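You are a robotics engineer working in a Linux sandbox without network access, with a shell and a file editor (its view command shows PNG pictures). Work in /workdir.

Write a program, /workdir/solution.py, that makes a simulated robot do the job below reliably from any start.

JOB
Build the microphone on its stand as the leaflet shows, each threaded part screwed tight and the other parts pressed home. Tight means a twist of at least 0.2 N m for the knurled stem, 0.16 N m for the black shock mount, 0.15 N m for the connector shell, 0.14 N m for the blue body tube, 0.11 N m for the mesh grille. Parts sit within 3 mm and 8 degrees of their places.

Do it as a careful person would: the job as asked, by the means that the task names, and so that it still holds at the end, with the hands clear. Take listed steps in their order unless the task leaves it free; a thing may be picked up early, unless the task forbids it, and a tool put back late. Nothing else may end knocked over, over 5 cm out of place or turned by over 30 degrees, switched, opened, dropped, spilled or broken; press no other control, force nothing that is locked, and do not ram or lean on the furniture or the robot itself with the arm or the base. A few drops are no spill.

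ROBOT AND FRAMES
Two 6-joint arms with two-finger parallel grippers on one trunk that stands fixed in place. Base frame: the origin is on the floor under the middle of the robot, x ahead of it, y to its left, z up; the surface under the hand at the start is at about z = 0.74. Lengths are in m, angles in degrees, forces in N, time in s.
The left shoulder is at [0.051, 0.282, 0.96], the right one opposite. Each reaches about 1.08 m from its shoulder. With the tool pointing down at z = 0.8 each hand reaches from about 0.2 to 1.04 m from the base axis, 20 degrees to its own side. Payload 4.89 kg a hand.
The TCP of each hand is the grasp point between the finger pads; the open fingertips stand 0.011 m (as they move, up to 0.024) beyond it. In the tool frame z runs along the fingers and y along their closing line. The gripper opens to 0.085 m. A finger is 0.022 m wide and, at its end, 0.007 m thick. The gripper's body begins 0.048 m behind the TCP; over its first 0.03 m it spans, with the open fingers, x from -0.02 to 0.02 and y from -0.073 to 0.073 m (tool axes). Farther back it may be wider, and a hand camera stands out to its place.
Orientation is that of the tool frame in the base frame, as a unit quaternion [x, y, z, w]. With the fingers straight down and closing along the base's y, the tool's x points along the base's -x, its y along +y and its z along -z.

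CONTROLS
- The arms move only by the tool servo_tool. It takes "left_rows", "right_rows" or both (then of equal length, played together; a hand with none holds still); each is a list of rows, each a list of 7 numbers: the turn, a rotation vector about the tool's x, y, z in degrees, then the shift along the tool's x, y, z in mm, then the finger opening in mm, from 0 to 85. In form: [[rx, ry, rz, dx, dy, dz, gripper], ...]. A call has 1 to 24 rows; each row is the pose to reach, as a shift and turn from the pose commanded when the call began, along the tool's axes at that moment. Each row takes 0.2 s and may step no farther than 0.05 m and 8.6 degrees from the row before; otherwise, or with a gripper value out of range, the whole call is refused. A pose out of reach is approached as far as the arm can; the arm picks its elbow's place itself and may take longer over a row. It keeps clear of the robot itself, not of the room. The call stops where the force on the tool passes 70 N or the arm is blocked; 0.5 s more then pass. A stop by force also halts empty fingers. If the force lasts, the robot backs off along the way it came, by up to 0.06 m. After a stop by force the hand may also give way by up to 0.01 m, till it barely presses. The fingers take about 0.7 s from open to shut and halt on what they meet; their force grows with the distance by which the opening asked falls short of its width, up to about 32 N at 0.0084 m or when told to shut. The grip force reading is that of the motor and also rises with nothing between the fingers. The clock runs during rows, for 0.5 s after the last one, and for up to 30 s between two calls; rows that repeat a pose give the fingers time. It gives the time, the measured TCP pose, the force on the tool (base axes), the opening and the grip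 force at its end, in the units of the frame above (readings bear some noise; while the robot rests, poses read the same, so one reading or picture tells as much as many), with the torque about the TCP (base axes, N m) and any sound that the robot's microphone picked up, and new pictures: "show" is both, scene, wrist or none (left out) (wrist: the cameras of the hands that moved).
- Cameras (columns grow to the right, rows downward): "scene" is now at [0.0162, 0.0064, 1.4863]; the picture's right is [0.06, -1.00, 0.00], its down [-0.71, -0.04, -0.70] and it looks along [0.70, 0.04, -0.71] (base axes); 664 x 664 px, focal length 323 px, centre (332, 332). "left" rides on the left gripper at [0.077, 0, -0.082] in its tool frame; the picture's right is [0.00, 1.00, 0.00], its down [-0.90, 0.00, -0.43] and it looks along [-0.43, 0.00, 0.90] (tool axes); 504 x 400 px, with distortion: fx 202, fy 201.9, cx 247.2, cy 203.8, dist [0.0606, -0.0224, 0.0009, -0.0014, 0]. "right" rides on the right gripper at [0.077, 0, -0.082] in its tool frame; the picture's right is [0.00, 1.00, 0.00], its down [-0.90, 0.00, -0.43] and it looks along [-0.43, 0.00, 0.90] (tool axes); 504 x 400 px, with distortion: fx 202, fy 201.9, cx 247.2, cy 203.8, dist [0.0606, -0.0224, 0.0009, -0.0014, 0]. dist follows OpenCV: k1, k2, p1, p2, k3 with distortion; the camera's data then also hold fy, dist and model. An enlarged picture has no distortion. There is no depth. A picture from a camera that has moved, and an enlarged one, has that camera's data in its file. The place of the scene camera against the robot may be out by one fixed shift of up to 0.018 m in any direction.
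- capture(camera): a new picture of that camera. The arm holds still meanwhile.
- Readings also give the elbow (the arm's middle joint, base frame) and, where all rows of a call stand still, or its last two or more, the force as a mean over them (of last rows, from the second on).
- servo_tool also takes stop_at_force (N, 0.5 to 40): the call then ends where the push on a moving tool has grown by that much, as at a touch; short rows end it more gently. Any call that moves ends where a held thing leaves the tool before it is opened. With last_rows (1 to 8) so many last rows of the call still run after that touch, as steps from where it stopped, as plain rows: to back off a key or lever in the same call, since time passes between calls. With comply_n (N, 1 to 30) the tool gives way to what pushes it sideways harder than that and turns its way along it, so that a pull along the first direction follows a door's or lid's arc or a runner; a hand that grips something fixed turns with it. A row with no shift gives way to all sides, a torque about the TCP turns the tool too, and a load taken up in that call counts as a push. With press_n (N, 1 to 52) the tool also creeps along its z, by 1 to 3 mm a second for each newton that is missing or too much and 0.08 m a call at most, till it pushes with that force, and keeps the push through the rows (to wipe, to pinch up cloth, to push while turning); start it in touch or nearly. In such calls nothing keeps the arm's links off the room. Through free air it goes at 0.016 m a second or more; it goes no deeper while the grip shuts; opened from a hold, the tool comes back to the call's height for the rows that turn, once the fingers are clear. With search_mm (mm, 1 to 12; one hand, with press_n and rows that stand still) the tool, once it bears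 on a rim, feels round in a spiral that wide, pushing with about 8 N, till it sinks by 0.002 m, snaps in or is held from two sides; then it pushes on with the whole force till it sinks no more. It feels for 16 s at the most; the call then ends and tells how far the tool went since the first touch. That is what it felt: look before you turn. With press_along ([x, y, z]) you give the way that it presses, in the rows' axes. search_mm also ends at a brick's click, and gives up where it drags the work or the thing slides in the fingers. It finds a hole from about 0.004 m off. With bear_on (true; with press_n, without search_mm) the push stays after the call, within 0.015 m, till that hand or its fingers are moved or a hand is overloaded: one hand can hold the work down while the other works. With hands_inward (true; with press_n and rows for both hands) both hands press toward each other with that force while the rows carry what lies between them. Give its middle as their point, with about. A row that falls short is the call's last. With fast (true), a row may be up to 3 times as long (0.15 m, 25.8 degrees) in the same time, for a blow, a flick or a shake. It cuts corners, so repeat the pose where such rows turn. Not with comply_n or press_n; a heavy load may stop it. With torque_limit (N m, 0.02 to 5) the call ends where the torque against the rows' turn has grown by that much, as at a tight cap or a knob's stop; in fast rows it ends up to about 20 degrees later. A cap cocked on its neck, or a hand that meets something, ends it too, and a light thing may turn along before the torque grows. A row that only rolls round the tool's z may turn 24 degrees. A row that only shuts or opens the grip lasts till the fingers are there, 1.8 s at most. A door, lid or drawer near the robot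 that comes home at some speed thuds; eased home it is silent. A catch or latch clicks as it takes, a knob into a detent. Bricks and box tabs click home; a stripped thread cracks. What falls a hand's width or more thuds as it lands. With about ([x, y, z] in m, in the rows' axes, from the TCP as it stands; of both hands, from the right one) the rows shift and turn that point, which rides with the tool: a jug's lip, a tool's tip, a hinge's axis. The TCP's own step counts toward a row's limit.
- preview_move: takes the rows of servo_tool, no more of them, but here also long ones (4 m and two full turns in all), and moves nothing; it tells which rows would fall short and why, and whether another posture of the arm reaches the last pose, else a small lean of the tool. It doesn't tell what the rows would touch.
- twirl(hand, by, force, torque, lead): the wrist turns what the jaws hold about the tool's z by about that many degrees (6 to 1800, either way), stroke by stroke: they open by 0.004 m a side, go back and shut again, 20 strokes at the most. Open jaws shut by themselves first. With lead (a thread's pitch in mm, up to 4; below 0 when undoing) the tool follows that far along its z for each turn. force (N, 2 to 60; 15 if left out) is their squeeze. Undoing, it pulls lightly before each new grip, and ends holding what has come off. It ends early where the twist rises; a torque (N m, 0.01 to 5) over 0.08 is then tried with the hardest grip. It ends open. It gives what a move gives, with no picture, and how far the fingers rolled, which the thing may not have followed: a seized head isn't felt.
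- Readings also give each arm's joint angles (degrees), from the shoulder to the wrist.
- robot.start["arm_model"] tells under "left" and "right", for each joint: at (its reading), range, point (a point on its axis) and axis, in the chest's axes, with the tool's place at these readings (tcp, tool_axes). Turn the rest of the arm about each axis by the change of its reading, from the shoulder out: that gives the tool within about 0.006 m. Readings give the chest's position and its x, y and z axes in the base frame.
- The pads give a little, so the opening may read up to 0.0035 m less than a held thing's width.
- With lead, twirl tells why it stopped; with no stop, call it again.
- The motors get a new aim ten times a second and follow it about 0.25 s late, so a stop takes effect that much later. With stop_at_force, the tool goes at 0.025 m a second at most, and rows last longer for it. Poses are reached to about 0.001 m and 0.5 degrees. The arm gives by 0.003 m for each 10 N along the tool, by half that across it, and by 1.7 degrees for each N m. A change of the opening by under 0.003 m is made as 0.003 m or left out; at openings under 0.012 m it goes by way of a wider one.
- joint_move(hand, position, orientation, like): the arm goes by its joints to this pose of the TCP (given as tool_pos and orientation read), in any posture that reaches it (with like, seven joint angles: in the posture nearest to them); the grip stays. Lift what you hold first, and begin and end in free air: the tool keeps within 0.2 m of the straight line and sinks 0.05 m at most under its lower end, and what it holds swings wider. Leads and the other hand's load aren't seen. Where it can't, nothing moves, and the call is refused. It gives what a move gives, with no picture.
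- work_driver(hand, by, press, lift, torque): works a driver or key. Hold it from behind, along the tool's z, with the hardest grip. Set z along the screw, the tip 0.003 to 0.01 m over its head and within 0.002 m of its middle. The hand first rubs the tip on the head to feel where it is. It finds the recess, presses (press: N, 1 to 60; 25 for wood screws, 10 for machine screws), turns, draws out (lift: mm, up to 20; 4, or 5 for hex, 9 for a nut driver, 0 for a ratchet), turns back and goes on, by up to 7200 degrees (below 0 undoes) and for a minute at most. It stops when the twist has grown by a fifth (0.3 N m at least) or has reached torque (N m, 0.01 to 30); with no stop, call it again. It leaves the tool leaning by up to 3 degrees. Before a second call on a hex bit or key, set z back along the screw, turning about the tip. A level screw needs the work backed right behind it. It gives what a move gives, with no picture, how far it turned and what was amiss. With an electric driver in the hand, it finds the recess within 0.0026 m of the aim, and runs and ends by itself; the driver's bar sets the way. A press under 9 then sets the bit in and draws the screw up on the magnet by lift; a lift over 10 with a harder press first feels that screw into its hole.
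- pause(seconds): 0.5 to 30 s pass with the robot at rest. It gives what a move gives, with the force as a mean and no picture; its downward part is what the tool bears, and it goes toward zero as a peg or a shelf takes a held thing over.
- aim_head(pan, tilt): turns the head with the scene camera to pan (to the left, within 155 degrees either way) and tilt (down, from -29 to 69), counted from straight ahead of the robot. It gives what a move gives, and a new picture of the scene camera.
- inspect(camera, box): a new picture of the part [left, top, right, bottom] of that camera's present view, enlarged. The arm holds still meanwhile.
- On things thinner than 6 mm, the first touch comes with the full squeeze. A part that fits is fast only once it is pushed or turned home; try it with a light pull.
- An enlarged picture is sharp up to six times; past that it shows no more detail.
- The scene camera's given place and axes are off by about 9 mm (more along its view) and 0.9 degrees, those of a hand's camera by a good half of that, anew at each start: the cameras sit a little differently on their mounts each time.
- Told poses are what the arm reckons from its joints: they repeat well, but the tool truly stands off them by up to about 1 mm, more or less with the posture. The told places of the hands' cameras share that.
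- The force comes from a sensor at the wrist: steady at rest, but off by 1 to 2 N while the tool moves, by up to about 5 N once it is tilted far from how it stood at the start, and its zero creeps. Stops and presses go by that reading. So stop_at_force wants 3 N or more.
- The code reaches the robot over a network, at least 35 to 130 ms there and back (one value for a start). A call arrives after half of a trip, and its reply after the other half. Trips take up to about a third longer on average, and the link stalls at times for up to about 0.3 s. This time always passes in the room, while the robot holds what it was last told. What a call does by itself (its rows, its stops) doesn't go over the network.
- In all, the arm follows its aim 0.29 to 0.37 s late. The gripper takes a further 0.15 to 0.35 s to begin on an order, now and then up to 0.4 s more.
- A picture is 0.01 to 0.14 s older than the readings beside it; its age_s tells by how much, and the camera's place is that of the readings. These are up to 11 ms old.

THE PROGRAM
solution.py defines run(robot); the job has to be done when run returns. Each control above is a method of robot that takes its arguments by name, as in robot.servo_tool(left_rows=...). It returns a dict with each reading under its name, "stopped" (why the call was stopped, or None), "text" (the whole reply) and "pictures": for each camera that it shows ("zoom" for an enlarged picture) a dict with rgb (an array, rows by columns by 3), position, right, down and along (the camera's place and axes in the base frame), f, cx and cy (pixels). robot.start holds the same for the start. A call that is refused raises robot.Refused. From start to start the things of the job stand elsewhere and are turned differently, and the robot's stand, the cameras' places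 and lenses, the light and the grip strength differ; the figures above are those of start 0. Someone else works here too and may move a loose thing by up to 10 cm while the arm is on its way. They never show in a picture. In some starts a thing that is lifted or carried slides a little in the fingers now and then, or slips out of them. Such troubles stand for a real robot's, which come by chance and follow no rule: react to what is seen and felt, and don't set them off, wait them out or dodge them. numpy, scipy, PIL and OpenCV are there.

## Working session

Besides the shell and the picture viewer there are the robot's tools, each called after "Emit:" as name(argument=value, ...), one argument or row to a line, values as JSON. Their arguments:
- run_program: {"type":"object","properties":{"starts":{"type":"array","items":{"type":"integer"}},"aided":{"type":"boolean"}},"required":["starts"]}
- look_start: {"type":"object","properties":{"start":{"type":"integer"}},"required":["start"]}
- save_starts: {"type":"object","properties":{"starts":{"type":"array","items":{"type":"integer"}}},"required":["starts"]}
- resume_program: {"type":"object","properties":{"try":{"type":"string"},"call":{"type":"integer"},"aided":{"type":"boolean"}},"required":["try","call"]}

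Start 0 reads:
t: 0.0
left_tool_pos: [0.5394, 0.2535, 1.0309]
left_orientation: [0.0, 1.0, 0.0, 0.0]
left_force: [0.0, 0.0, 0.0]
left_wrist_torque: [0.0, 0.0, 0.0]
left_width: 0.0851
left_finger_force: 0.1
left_joint angles: [3.8, 1.8, 0.0, 104.7, 106.6, 90.0, 3.8]
left_elbow: [0.073, 0.4118, 1.3849]
right_tool_pos: [0.5292, -0.1843, 1.0679]
right_orientation: [0.0, 1.0, 0.0, 0.0]
right_force: [0.0, 0.0, 0.0]
right_wrist_torque: [0.0, 0.0, 0.0]
right_width: 0.0851
right_finger_force: 0.1
right_joint angles: [11.9, 3.1, 0.0, 97.9, 100.9, 90.0, 11.9]
right_elbow: [0.0812, -0.408, 1.3839]
chest position: [0.0001, -0.0001, 0.96]
chest axes: [[1.0, 0.0, 0.0], [0.0, 1.0, 0.0], [0.0, 0.0, 1.0]]
head pan, tilt: [3.6, 45.6]
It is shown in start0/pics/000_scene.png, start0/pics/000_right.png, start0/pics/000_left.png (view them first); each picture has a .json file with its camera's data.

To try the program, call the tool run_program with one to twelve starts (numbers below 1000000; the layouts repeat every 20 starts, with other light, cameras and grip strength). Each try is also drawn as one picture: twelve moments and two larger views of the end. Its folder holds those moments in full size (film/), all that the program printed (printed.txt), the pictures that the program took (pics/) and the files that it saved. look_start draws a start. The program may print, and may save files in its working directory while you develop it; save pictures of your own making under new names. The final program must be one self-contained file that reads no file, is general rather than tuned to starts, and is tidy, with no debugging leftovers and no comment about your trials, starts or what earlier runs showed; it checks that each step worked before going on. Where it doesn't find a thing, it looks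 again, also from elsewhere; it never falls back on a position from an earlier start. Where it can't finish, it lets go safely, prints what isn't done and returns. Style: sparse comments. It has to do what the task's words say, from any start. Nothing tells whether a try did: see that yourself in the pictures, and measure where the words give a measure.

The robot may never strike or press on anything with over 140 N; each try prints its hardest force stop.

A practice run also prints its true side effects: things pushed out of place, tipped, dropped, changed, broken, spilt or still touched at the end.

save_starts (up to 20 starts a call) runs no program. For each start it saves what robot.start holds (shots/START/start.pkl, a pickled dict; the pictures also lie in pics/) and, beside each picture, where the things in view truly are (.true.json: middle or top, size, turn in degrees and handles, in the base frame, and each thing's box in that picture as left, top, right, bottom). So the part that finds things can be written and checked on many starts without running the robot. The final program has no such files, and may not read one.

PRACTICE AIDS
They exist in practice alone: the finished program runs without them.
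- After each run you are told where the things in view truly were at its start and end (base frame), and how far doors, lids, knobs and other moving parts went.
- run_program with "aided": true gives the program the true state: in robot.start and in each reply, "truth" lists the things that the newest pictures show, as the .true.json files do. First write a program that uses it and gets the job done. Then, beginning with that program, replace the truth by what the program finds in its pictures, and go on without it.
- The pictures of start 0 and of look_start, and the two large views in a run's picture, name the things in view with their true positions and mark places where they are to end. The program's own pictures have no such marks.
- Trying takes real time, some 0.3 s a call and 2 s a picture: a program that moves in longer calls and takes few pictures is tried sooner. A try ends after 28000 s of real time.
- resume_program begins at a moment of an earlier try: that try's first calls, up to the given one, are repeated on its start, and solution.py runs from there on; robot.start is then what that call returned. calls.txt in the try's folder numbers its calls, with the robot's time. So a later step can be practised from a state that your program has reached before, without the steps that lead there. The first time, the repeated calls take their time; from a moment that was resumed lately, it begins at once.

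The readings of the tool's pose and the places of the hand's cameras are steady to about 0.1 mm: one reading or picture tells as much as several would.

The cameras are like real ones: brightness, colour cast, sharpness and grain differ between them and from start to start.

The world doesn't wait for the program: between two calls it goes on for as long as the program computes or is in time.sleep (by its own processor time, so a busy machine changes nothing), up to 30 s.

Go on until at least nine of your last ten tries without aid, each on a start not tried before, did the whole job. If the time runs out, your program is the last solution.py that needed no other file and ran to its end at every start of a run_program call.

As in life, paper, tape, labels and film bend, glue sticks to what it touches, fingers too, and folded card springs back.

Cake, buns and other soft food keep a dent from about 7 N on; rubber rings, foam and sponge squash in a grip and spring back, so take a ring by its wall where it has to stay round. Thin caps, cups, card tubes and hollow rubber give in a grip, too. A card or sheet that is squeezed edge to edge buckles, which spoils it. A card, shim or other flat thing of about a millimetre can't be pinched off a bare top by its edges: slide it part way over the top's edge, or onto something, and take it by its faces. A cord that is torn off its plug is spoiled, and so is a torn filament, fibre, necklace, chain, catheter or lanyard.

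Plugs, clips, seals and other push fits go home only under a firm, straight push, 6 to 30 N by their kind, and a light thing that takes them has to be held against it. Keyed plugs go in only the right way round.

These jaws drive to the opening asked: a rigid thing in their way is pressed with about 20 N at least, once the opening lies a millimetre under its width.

```bash
cd /workdir; ls -laR . | head -50; cat start0/pics/*.json; nproc; free -g; python3 -V
```

```text
.:
total 16
drwxr-xr-x  4 agent agent 4096 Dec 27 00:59 .
drwxr-xr-x 22 root  root  4096 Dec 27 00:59 ..
drwxr-xr-x  2 agent agent 4096 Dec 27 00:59 pics
drwxr-xr-x  3 agent agent 4096 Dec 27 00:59 start0

./pics:
total 8
drwxr-xr-x 2 agent agent 4096 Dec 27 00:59 .
drwxr-xr-x 4 agent agent 4096 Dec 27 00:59 ..

./start0:
total 12
drwxr-xr-x 3 agent agent 4096 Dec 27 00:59 .
drwxr-xr-x 4 agent agent 4096 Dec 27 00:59 ..
drwxr-xr-x 2 agent agent 4096 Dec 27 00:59 pics

./start0/pics:
total 1068
drwxr-xr-x 2 agent agent   4096 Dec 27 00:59 .
drwxr-xr-x 3 agent agent   4096 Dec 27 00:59 ..
-rw-r--r-- 1 agent agent    273 Jan  1  1970 000_left.json
-rw-r--r-- 1 agent agent 245446 Jan  1  1970 000_left.png
-rw-r--r-- 1 agent agent    275 Jan  1  1970 000_right.json
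-rw-r--r-- 1 agent agent 257125 Jan  1  1970 000_right.png
-rw-r--r-- 1 agent agent    194 Jan  1  1970 000_scene.json
-rw-r--r-- 1 agent agent 567635 Jan  1  1970 000_scene.png
{"position": [0.4628, 0.2537, 1.1128], "right": [-0.0003, 1.0, 0.0009], "down": [0.903, -0.0001, 0.4296], "along": [0.4296, 0.0009, -0.903], "f": 202.0, "cx": 247.2, "cy": 203.8, "fy": 201.9, "dist": [0.0606, -0.0224, 0.0009, -0.0014, 0], "model": "radial", "age_s": 0.025}{"position": [0.4527, -0.1845, 1.1497], "right": [0.0005, 1.0, 0.0015], "down": [0.9032, -0.0012, 0.4292], "along": [0.4292, 0.0012, -0.9032], "f": 202.0, "cx": 247.2, "cy": 203.8, "fy": 201.9, "dist": [0.0606, -0.0224, 0.0009, -0.0014, 0], "model": "radial", "age_s": 0.021}{"position": [0.0162, 0.0064, 1.4863], "right": [0.0626, -0.998, 0.0], "down": [-0.7128, -0.0447, -0.7], "along": [0.6986, 0.0438, -0.7142], "f": 322.6, "cx": 332.0, "cy": 332.0, "age_s": 0.036}2
               total        used        free      shared  buff/cache   available
Mem:               3           0           3           0           0           3
Swap:              0           0           0
Python 3.13.15
```

View /workdir/start0/pics/000_scene.png

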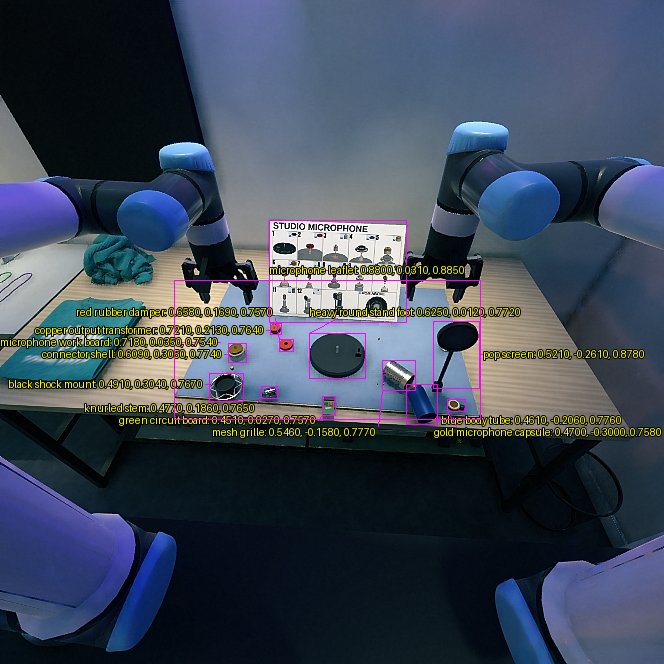

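View /workdir/start0/pics/000_right.png

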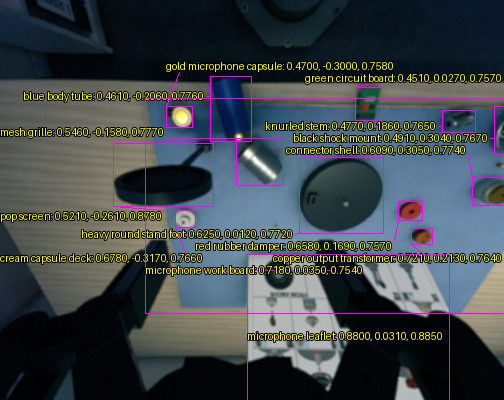

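View /workdir/start0/pics/000_left.png

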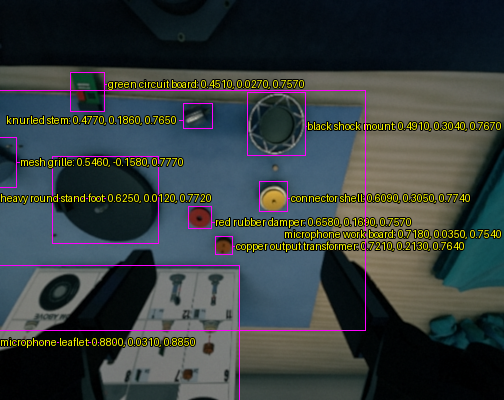

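```bash
cd /workdir; cat > solution.py <<'EOF'
import numpy as np, pickle
from PIL import Image
def run(robot):
    s = robot.start
    print({k: v for k, v in s.items() if k not in ('pictures',)})
    print(dir(robot))
    boxes = [[265,215,410,325],[265,215,340,275],[335,215,410,275],[265,265,340,325],[335,265,410,325],
             [190,310,310,420],[290,320,400,430],[370,315,490,430]]
    for i,b in enumerate(boxes):
        r = robot.inspect(camera='scene', box=b)
        print(r['text'])
        print({k:(v if k!='rgb' else v.shape) for k,v in r['pictures']['zoom'].items()})
EOF
```

```text
(no output)
```

Emit:
run_program(
  starts=[0],
  aided=true,
)

```text
start 0: the program ran to its end; ended at 1 s after 8 calls; force stops 0; side effects: none; picture: runs/001_start0/film.png
truly, at the start (base frame, m): heavy round stand foot middle [0.625, 0.012, 0.772], turned -5.0 degrees; red rubber damper middle [0.658, 0.169, 0.757], turned -4.0 degrees; knurled stem middle [0.477, 0.186, 0.765], turned -162.0 degrees; black shock mount middle [0.491, 0.304, 0.767], turned -135.0 degrees; connector shell middle [0.609, 0.305, 0.774], turned 60.0 degrees; copper output transformer middle [0.721, 0.213, 0.764], turned -10.0 degrees; green circuit board middle [0.451, 0.027, 0.757], turned -91.0 degrees; blue body tube middle [0.461, -0.206, 0.776], turned 32.0 degrees; cream capsule deck middle [0.678, -0.317, 0.766], turned -129.0 degrees; gold microphone capsule middle [0.47, -0.3, 0.758], turned 160.0 degrees; mesh grille middle [0.546, -0.158, 0.777], turned 49.0 degrees; pop screen middle [0.521, -0.261, 0.878], turned -91.0 degrees; microphone work board middle [0.718, 0.035, 0.754], turned -91.0 degrees; microphone leaflet middle [0.88, 0.031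, 0.885], turned -91.0 degrees
truly, at the end (base frame, m): heavy round stand foot middle [0.625, 0.012, 0.772], turned -5.0 degrees; red rubber damper middle [0.658, 0.169, 0.757], turned -4.0 degrees; knurled stem middle [0.477, 0.186, 0.765], turned -162.0 degrees; black shock mount middle [0.491, 0.304, 0.767], turned -135.0 degrees; connector shell middle [0.609, 0.305, 0.774], turned 60.0 degrees; copper output transformer middle [0.721, 0.213, 0.764], turned -10.0 degrees; green circuit board middle [0.451, 0.027, 0.757], turned -91.0 degrees; blue body tube middle [0.461, -0.206, 0.776], turned 32.0 degrees; cream capsule deck middle [0.678, -0.317, 0.766], turned -129.0 degrees; gold microphone capsule middle [0.47, -0.3, 0.758], turned 160.0 degrees; mesh grille middle [0.546, -0.158, 0.777], turned 49.0 degrees; pop screen middle [0.521, -0.261, 0.878], turned -91.0 degrees; microphone work board middle [0.718, 0.035, 0.754], turned -91.0 degrees; microphone leaflet middle [0.88, 0.031, 0.885], turned -91.0 degrees
, '__str__', '__subclasshook__', '__weakref__', '_answer', '_n', 'start']
4.58 times; it has an f, cx and cy of its own
{'position': array([0.0162, 0.0064, 1.4863]), 'right': array([ 0.0626, -0.998 ,  0.    ]), 'down': array([-0.7128, -0.0447, -0.7   ]), 'along': array([ 0.6986,  0.0438, -0.7142]), 'f': 1477.1, 'cx': 306.8, 'cy': 615.9, 'age_s': 0.026, 'rgb': (664, 664, 3)}
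8.85 times; it has an f, cx and cy of its own
{'position': array([0.0162, 0.0064, 1.4863]), 'right': array([ 0.0626, -0.998 ,  0.    ]), 'down': array([-0.7128, -0.0447, -0.7   ]), 'along': array([ 0.6986,  0.0438, -0.7142]), 'f': 2855.8, 'cx': 593.2, 'cy': 1102.2, 'age_s': 0.015, 'rgb': (664, 664, 3)}
8.85 times; it has an f, cx and cy of its own
{'position': array([0.0162, 0.0064, 1.4863]), 'right': array([ 0.0626, -0.998 ,  0.    ]), 'down': array([-0.7128, -0.0447, -0.7   ]), 'along': array([ 0.6986,  0.0438, -0.7142]), 'f': 2855.8, 'cx': -26.6, 'cy': 1102.2, 'age_s': 0.025, 'rgb': (664, 664, 3)}
8.85 times; it has an f, cx and cy of its own
{'position': array([0.0162, 0.0064, 1.4863]), 'right': array([ 0.0626, -0.998 ,  0.    ]), 'down': array([-0.7128, -0.0447, -0.7   ]), 'along': array([ 0.6986,  0.0438, -0.7142]), 'f': 2855.8, 'cx': 593.2, 'cy': 659.6, 'age_s': 0.014, 'rgb': (664, 664, 3)}
8.85 times; it has an f, cx and cy of its own
{'position': array([0.0162, 0.0064, 1.4863]), 'right': array([ 0.0626, -0.998 ,  0.    ]), 'down': array([-0.7128, -0.0447, -0.7   ]), 'along': array([ 0.6986,  0.0438, -0.7142]), 'f': 2855.8, 'cx': -26.6, 'cy': 659.6, 'age_s': 0.014, 'rgb': (664, 664, 3)}
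5.53 times; it has an f, cx and cy of its own
{'position': array([0.0162, 0.0064, 1.4863]), 'right': array([ 0.0626, -0.998 ,  0.    ]), 'down': array([-0.7128, -0.0447, -0.7   ]), 'along': array([ 0.6986,  0.0438, -0.7142]), 'f': 1784.8, 'cx': 785.7, 'cy': 149.4, 'age_s': 0.037, 'rgb': (664, 664, 3)}
6.04 times; it has an f, cx and cy of its own
{'position': array([0.0162, 0.0064, 1.4863]), 'right': array([ 0.0626, -0.998 ,  0.    ]), 'down': array([-0.7128, -0.0447, -0.7   ]), 'along': array([ 0.6986,  0.0438, -0.7142]), 'f': 1947.1, 'cx': 253.5, 'cy': 72.4, 'age_s': 0.047, 'rgb': (664, 664, 3)}
5.53 times; it has an f, cx and cy of its own
{'position': array([0.0162, 0.0064, 1.4863]), 'right': array([ 0.0626, -0.998 ,  0.    ]), 'down': array([-0.7128, -0.0447, -0.7   ]), 'along': array([ 0.6986,  0.0438, -0.7142]), 'f': 1784.8, 'cx': -210.3, 'cy': 107.9, 'age_s': 0.046, 'rgb': (664, 664, 3)}
```

Emit:
save_starts(
  starts=[0,1,2,3,4,5,6,7,8,9,10,11,12,13,14,15,16,17,18,19],
)

```text
shots/0: start.pkl, pics/000_scene.true.json, pics/000_right.true.json, pics/000_left.true.json
shots/1: start.pkl, pics/000_scene.true.json, pics/000_right.true.json, pics/000_left.true.json
shots/2: start.pkl, pics/000_scene.true.json, pics/000_right.true.json, pics/000_left.true.json
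shots/3: start.pkl, pics/000_scene.true.json, pics/000_right.true.json, pics/000_left.true.json
shots/4: start.pkl, pics/000_scene.true.json, pics/000_right.true.json, pics/000_left.true.json
shots/5: start.pkl, pics/000_scene.true.json, pics/000_right.true.json, pics/000_left.true.json
shots/6: start.pkl, pics/000_scene.true.json, pics/000_right.true.json, pics/000_left.true.json
shots/7: start.pkl, pics/000_scene.true.json, pics/000_right.true.json, pics/000_left.true.json
shots/8: start.pkl, pics/000_scene.true.json, pics/000_right.true.json, pics/000_left.true.json
shots/9: start.pkl, pics/000_scene.true.json, pics/000_right.true.json, pics/000_left.true.json
shots/10: start.pkl, pics/000_scene.true.json, pics/000_right.true.json, pics/000_left.true.json
shots/11: start.pkl, pics/000_scene.true.json, pics/000_right.true.json, pics/000_left.true.json
shots/12: start.pkl, pics/000_scene.true.json, pics/000_right.true.json, pics/000_left.true.json
shots/13: start.pkl, pics/000_scene.true.json, pics/000_right.true.json, pics/000_left.true.json
shots/14: start.pkl, pics/000_scene.true.json, pics/000_right.true.json, pics/000_left.true.json
shots/15: start.pkl, pics/000_scene.true.json, pics/000_right.true.json, pics/000_left.true.json
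shots/16: start.pkl, pics/000_scene.true.json, pics/000_right.true.json, pics/000_left.true.json
shots/17: start.pkl, pics/000_scene.true.json, pics/000_right.true.json, pics/000_left.true.json
shots/18: start.pkl, pics/000_scene.true.json, pics/000_right.true.json, pics/000_left.true.json
shots/19: start.pkl, pics/000_scene.true.json, pics/000_right.true.json, pics/000_left.true.json
```

```bash
cd /workdir; ls -R runs | head -50; cat runs/001_start0/printed.txt | head -c 9000; echo; cat shots/0/pics/000_scene.true.json
```

```text
runs:
001_start0

runs/001_start0:
calls.txt
film
film.png
pics
printed.txt
solution.py

runs/001_start0/film:
00_0s.png
01_0s.png
02_0s.png
03_0s.png
04_0s.png
05_0s.png
06_1s.png
07_1s.png
08_1s.png
09_1s.png
10_1s.png
11_1s.png

runs/001_start0/pics:
000_left.json
000_left.png
000_right.json
000_right.png
000_scene.json
000_scene.png
001_zoom.json
001_zoom.png
002_zoom.json
002_zoom.png
003_zoom.json
003_zoom.png
004_zoom.json
004_zoom.png
005_zoom.json
005_zoom.png
006_zoom.json
006_zoom.png
007_zoom.json
007_zoom.png
008_zoom.json
008_zoom.png
{'stopped': None, 'text': 't: 0.0\nleft_tool_pos: [0.5394, 0.2535, 1.0309]\nleft_orientation: [0.0, 1.0, 0.0, 0.0]\nleft_force: [0.0, 0.0, 0.0]\nleft_wrist_torque: [0.0, 0.0, 0.0]\nleft_width: 0.0851\nleft_finger_force: 0.1\nleft_joint angles: [3.8, 1.8, 0.0, 104.7, 106.6, 90.0, 3.8]\nleft_elbow: [0.073, 0.4118, 1.3849]\nright_tool_pos: [0.5292, -0.1843, 1.0679]\nright_orientation: [0.0, 1.0, 0.0, 0.0]\nright_force: [0.0, 0.0, 0.0]\nright_wrist_torque: [0.0, 0.0, 0.0]\nright_width: 0.0851\nright_finger_force: 0.1\nright_joint angles: [11.9, 3.1, 0.0, 97.9, 100.9, 90.0, 11.9]\nright_elbow: [0.0812, -0.408, 1.3839]\nchest position: [0.0001, -0.0001, 0.96]\nchest axes: [[1.0, 0.0, 0.0], [0.0, 1.0, 0.0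], [0.0, 0.0, 1.0]]\nhead pan, tilt: [3.6, 45.6]', 't': 0.0, 'left_tool_pos': [0.5394, 0.2535, 1.0309], 'left_orientation': [0.0, 1.0, 0.0, 0.0], 'left_force': [0.0, 0.0, 0.0], 'left_wrist_torque': [0.0, 0.0, 0.0], 'left_width': 0.0851, 'left_finger_force': 0.1, 'left_joint angles': [3.8, 1.8, 0.0, 104.7, 106.6, 90.0, 3.8], 'left_elbow': [0.073, 0.4118, 1.3849], 'right_tool_pos': [0.5292, -0.1843, 1.0679], 'right_orientation': [0.0, 1.0, 0.0, 0.0], 'right_force': [0.0, 0.0, 0.0], 'right_wrist_torque': [0.0, 0.0, 0.0], 'right_width': 0.0851, 'right_finger_force': 0.1, 'right_joint angles': [11.9, 3.1, 0.0, 97.9, 100.9, 90.0, 11.9], 'right_elbow': [0.0812, -0.408, 1.3839], 'chest position': [0.0001, -0.0001, 0.96], 'chest axes': [[1.0, 0.0, 0.0], [0.0, 1.0, 0.0], [0.0, 0.0, 1.0]], 'head pan, tilt': [3.6, 45.6], 'truth': [{'name': 'heavy round stand foot', 'centre': [0.625, 0.012, 0.772], 'size': [0.164, 0.164, 0.041], 'yaw': -5.0, 'tilt': 0, 'foot_top_z': [0.752, 0.793]}, {'name': 'red rubber damper', 'centre': [0.658, 0.169, 0.757], 'size': [0.042, 0.042, 0.01], 'yaw': -4.0, 'tilt': 0, 'foot_top_z': [0.752, 0.762]}, {'name': 'knurled stem', 'centre': [0.477, 0.186, 0.765], 'size': [0.026, 0.026, 0.038], 'yaw': -162.0, 'tilt': 90, 'foot_top_z': [0.752, 0.778]}, {'name': 'black shock mount', 'centre': [0.491, 0.304, 0.767], 'size': [0.092, 0.091, 0.031], 'yaw': -135.0, 'tilt': 0, 'foot_top_z': [0.752, 0.783]}, {'name': 'connector shell', 'centre': [0.609, 0.305, 0.774], 'size': [0.048, 0.048, 0.044], 'yaw': 60.0, 'tilt': 0, 'foot_top_z': [0.752, 0.796]}, {'name': 'copper output transformer', 'centre': [0.721, 0.213, 0.764], 'size': [0.034, 0.034, 0.025], 'yaw': -10.0, 'tilt': 0, 'foot_top_z': [0.752, 0.777]}, {'name': 'green circuit board', 'centre': [0.451, 0.027, 0.757],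 'size': [0.03, 0.011, 0.049], 'yaw': -91.0, 'tilt': 92, 'foot_top_z': [0.751, 0.763]}, {'name': 'blue body tube', 'centre': [0.461, -0.206, 0.776], 'size': [0.048, 0.048, 0.087], 'yaw': 32.0, 'tilt': 90, 'foot_top_z': [0.752, 0.8]}, {'name': 'cream capsule deck', 'centre': [0.678, -0.317, 0.766], 'size': [0.044, 0.044, 0.028], 'yaw': -129.0, 'tilt': 0, 'foot_top_z': [0.752, 0.78]}, {'name': 'gold microphone capsule', 'centre': [0.47, -0.3, 0.758], 'size': [0.032, 0.014, 0.042], 'yaw': 160.0, 'tilt': 95, 'foot_top_z': [0.749, 0.767]}, {'name': 'mesh grille', 'centre': [0.546, -0.158, 0.777], 'size': [0.051, 0.051, 0.072], 'yaw': 49.0, 'tilt': 91, 'foot_top_z': [0.751, 0.803]}, {'name': 'pop screen', 'centre': [0.521, -0.261, 0.878], 'size': [0.088, 0.014, 0.248], 'yaw': -91.0, 'tilt': 0, 'foot_top_z': [0.754, 1.002]}, {'name': 'microphone work board', 'centre': [0.718, 0.035, 0.754], 'size': [0.8, 0.53, 0.028], 'yaw': -91.0, 'tilt': 0, 'foot_top_z': [0.74, 0.768]}, {'name': 'microphone leaflet', 'centre': [0.88, 0.031, 0.885], 'size': [0.42, 0.193, 0.265], 'yaw': -91.0, 'tilt': 0, 'foot_top_z': [0.752, 1.017]}], 'arm_model': {'left': {'at': [3.81, 1.84, 0.0, 104.73, 106.58, 89.96, 3.84], 'range': [[-170.0, 170.0], [-95.0, 112.0], [0.0, 0.0], [2.0, 164.0], [-66.0, 273.0], [-170.0, 170.0], [-175.0, 175.0]], 'point': [[0.06, 0.42, 0.0], [0.0508, 0.2823, 0.0], [0.0508, 0.2823, 0.0], [0.0731, 0.4121, 0.4248], [0.448, 0.3872, 0.313], [0.4396, 0.2604, 0.313], [0.5394, 0.2537, 0.213]], 'axis': [[0.0, 0.0, -1.0], [0.0664, 0.9978, 0.0], [0.0, 0.0, 0.0], [0.0664, 0.9978, 0.0], [-0.0664, -0.9978, 0.0], [0.9978, -0.0664, 0.0002], [-0.0002, 0.0007, 1.0]], 'slides': [False, False, False, False, False, False, False], 'tcp': [0.5394, 0.2536, 0.071], 'tool_axes': [[-1.0, -0.0006, -0.0002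], [-0.0006, 1.0, -0.0007], [0.0002, -0.0007, -1.0]]}, 'right': {'at': [11.86, 3.07, 0.0, 97.89, 100.94, 89.98, 11.85], 'range': [[-170.0, 170.0], [-95.0, 112.0], [0.0, 0.0], [2.0, 164.0], [-66.0, 273.0], [-170.0, 170.0], [-175.0, 175.0]], 'point': [[0.06, -0.42, 0.0], [0.0316, -0.2849, 0.0], [0.0316, -0.2849, 0.0], [0.0808, -0.4085, 0.4244], [0.4575, -0.3294, 0.3499], [0.4314, -0.2051, 0.3499], [0.5292, -0.1845, 0.2499]], 'axis': [[0.0, 0.0, 1.0], [-0.2055, 0.9787, 0.0], [0.0, 0.0, 0.0], [-0.2055, 0.9787, 0.0], [0.2055, -0.9787, 0.0], [-0.9787, -0.2055, 0.0002], [-0.0002, 0.0004, -1.0]], 'slides': [False, False, False, False, False, False, False], 'tcp': [0.5292, -0.1844, 0.1078], 'tool_axes': [[-1.0, -0.0001, 0.0002], [-0.0001, 1.0, 0.0004], [-0.0002, 0.0004, -1.0]]}}}
['Refused', '__class__', '__delattr__', '__dict__', '__dir__', '__doc__', '__eq__', '__firstlineno__', '__format__', '__ge__', '__getattr__', '__getattribute__', '__getstate__', '__gt__', '__hash__', '__init__', '__init_subclass__', '__le__', '__lt__', '__module__', '__ne__', '__new__', '__reduce__', '__reduce_ex__', '__repr__', '__setattr__', '__sizeof__', '__static_attributes__', '__str__', '__subclasshook__', '__weakref__', '_answer', '_n', 'start']
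4.58 times; it has an f, cx and cy of its own
{'position': array([0.0162, 0.0064, 1.4863]), 'right': array([ 0.0626, -0.998 ,  0.    ]), 'down': array([-0.7128, -0.0447, -0.7   ]), 'along': array([ 0.6986,  0.0438, -0.7142]), 'f': 1477.1, 'cx': 306.8, 'cy': 615.9, 'age_s': 0.026, 'rgb': (664, 664, 3)}
8.85 times; it has an f, cx and cy of its own
{'position': array([0.0162, 0.0064, 1.4863]), 'right': array([ 0.0626, -0.998 ,  0.    ]), 'down': array([-0.7128, -0.0447, -0.7   ]), 'along': array([ 0.6986,  0.0438, -0.7142]), 'f': 2855.8, 'cx': 593.2, 'cy': 1102.2, 'age_s': 0.015, 'rgb': (664, 664, 3)}
8.85 times; it has an f, cx and cy of its own
{'position': array([0.0162, 0.0064, 1.4863]), 'right': array([ 0.0626, -0.998 ,  0.    ]), 'down': array([-0.7128, -0.0447, -0.7   ]), 'along': array([ 0.6986,  0.0438, -0.7142]), 'f': 2855.8, 'cx': -26.6, 'cy': 1102.2, 'age_s': 0.025, 'rgb': (664, 664, 3)}
8.85 times; it has an f, cx and cy of its own
{'position': array([0.0162, 0.0064, 1.4863]), 'right': array([ 0.0626, -0.998 ,  0.    ]), 'down': array([-0.7128, -0.0447, -0.7   ]), 'along': array([ 0.6986,  0.0438, -0.7142]), 'f': 2855.8, 'cx': 593.2, 'cy': 659.6, 'age_s': 0.014, 'rgb': (664, 664, 3)}
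8.85 times; it has an f, cx and cy of its own
{'position': array([0.0162, 0.0064, 1.4863]), 'right': array([ 0.0626, -0.998 ,  0.    ]), 'down': array([-0.7128, -0.0447, -0.7   ]), 'along': array([ 0.6986,  0.0438, -0.7142]), 'f': 2855.8, 'cx': -26.6, 'cy': 659.6, 'age_s': 0.014, 'rgb': (664, 664, 3)}
5.53 times; it has an f, cx and cy of its own
{'position': array([0.0162, 0.0064, 1.4863]), 'right': array([ 0.0626, -0.998 ,  0.    ]), 'down': array([-0.7128, -0.0447, -0.7   ]), 'along': array([ 0.6986,  0.0438, -0.7142]), 'f': 1784.8, 'cx': 785.7, 'cy': 149.4, 'age_s': 0.037, 'rgb': (664, 664, 3)}
6.04 times; it has an f, cx and cy of its own
{'position': array([0.0162, 0.0064, 1.4863]), 'right': array([ 0.0626, -0.998 ,  0.    ]), 'down': array([-0.7128, -0.0447, -0.7   ]), 'along': array([ 0.6986,  0.0438, -0.7142]), 'f': 1947.1, 'cx': 253.5, 'cy': 72.4, 'age_s': 0.047, 'rgb': (664, 664, 3)}
5.53 times; it has an f, cx and cy of its own
{'position': array([0.0162, 0.0064, 1.4863]), 'right': array([ 0.0626, -0.998 ,  0.    ]), 'down': array([-0.7128, -0.0447, -0.7   ]), 'along': array([ 0.6986,  0.0438, -0.7142]), 'f': 1784.8, 'cx': -210.3, 'cy': 107.9, 'age_s': 0.046, 'rgb': (664, 664, 3)}

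{"time_s": 0.0, "things": [{"name": "heavy round stand foot", "centre": [0.625, 0.012, 0.772], "size": [0.164, 0.164, 0.041], "yaw": -5.0, "tilt": 0, "foot_top_z": [0.752, 0.793], "box": [309, 333, 365, 378]}, {"name": "red rubber damper", "centre": [0.658, 0.169, 0.757], "size": [0.042, 0.042, 0.01], "yaw": -4.0, "tilt": 0, "foot_top_z": [0.752, 0.762], "box": [279, 339, 293, 351]}, {"name": "knurled stem", "centre": [0.477, 0.186, 0.765], "size": [0.026, 0.026, 0.038], "yaw": -162.0, "tilt": 90, "foot_top_z": [0.752, 0.778], "box": [261, 386, 277, 398]}, {"name": "black shock mount", "centre": [0.491, 0.304, 0.767], "size": [0.092, 0.091, 0.031], "yaw": -135.0, "tilt": 0, "foot_top_z": [0.752, 0.783], "box": [209, 373, 243, 401]}, {"name": "connector shell", "centre": [0.609, 0.305, 0.774], "size": [0.048, 0.048, 0.044], "yaw": 60.0, "tilt": 0, "foot_top_z": [0.752, 0.796], "box": [228, 343, 246, 362]}, {"name": "copper output transformer", "centre": [0.721, 0.213, 0.764], "size": [0.034, 0.034, 0.025], "yaw": -10.0, "tilt": 0, "foot_top_z": [0.752, 0.777], "box": [270, 323, 281, 334]}, {"name": "green circuit board", "centre": [0.451, 0.027, 0.757], "size": [0.03, 0.011, 0.049], "yaw": -91.0, "tilt": 92, "foot_top_z": [0.751, 0.763], "box": [322, 396, 335, 415]}, {"name": "blue body tube", "centre": [0.461, -0.206, 0.776], "size": [0.048, 0.048, 0.087], "yaw": 32.0, "tilt": 90, "foot_top_z": [0.752, 0.8], "box": [406, 384, 437, 424]}, {"name": "cream capsule deck", "centre": [0.678, -0.317, 0.766], "size": [0.044, 0.044, 0.028], "yaw": -129.0, "tilt": 0, "foot_top_z": [0.752, 0.78]}, {"name": "gold microphone capsule", "centre": [0.47, -0.3, 0.758], "size": [0.032, 0.014, 0.042], "yaw": 160.0, "tilt": 95, "foot_top_z": [0.749, 0.767], "box": [447, 399, 465, 411]}, {"name":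 "mesh grille", "centre": [0.546, -0.158, 0.777], "size": [0.051, 0.051, 0.072], "yaw": 49.0, "tilt": 91, "foot_top_z": [0.751, 0.803], "box": [382, 360, 415, 390]}, {"name": "pop screen", "centre": [0.521, -0.261, 0.878], "size": [0.088, 0.014, 0.248], "yaw": -91.0, "tilt": 0, "foot_top_z": [0.754, 1.002], "box": [433, 321, 479, 388]}, {"name": "microphone work board", "centre": [0.718, 0.035, 0.754], "size": [0.8, 0.53, 0.028], "yaw": -91.0, "tilt": 0, "foot_top_z": [0.74, 0.768], "box": [174, 280, 480, 419]}, {"name": "microphone leaflet", "centre": [0.88, 0.031, 0.885], "size": [0.42, 0.193, 0.265], "yaw": -91.0, "tilt": 0, "foot_top_z": [0.752, 1.017], "box": [269, 220, 406, 322]}]}
```

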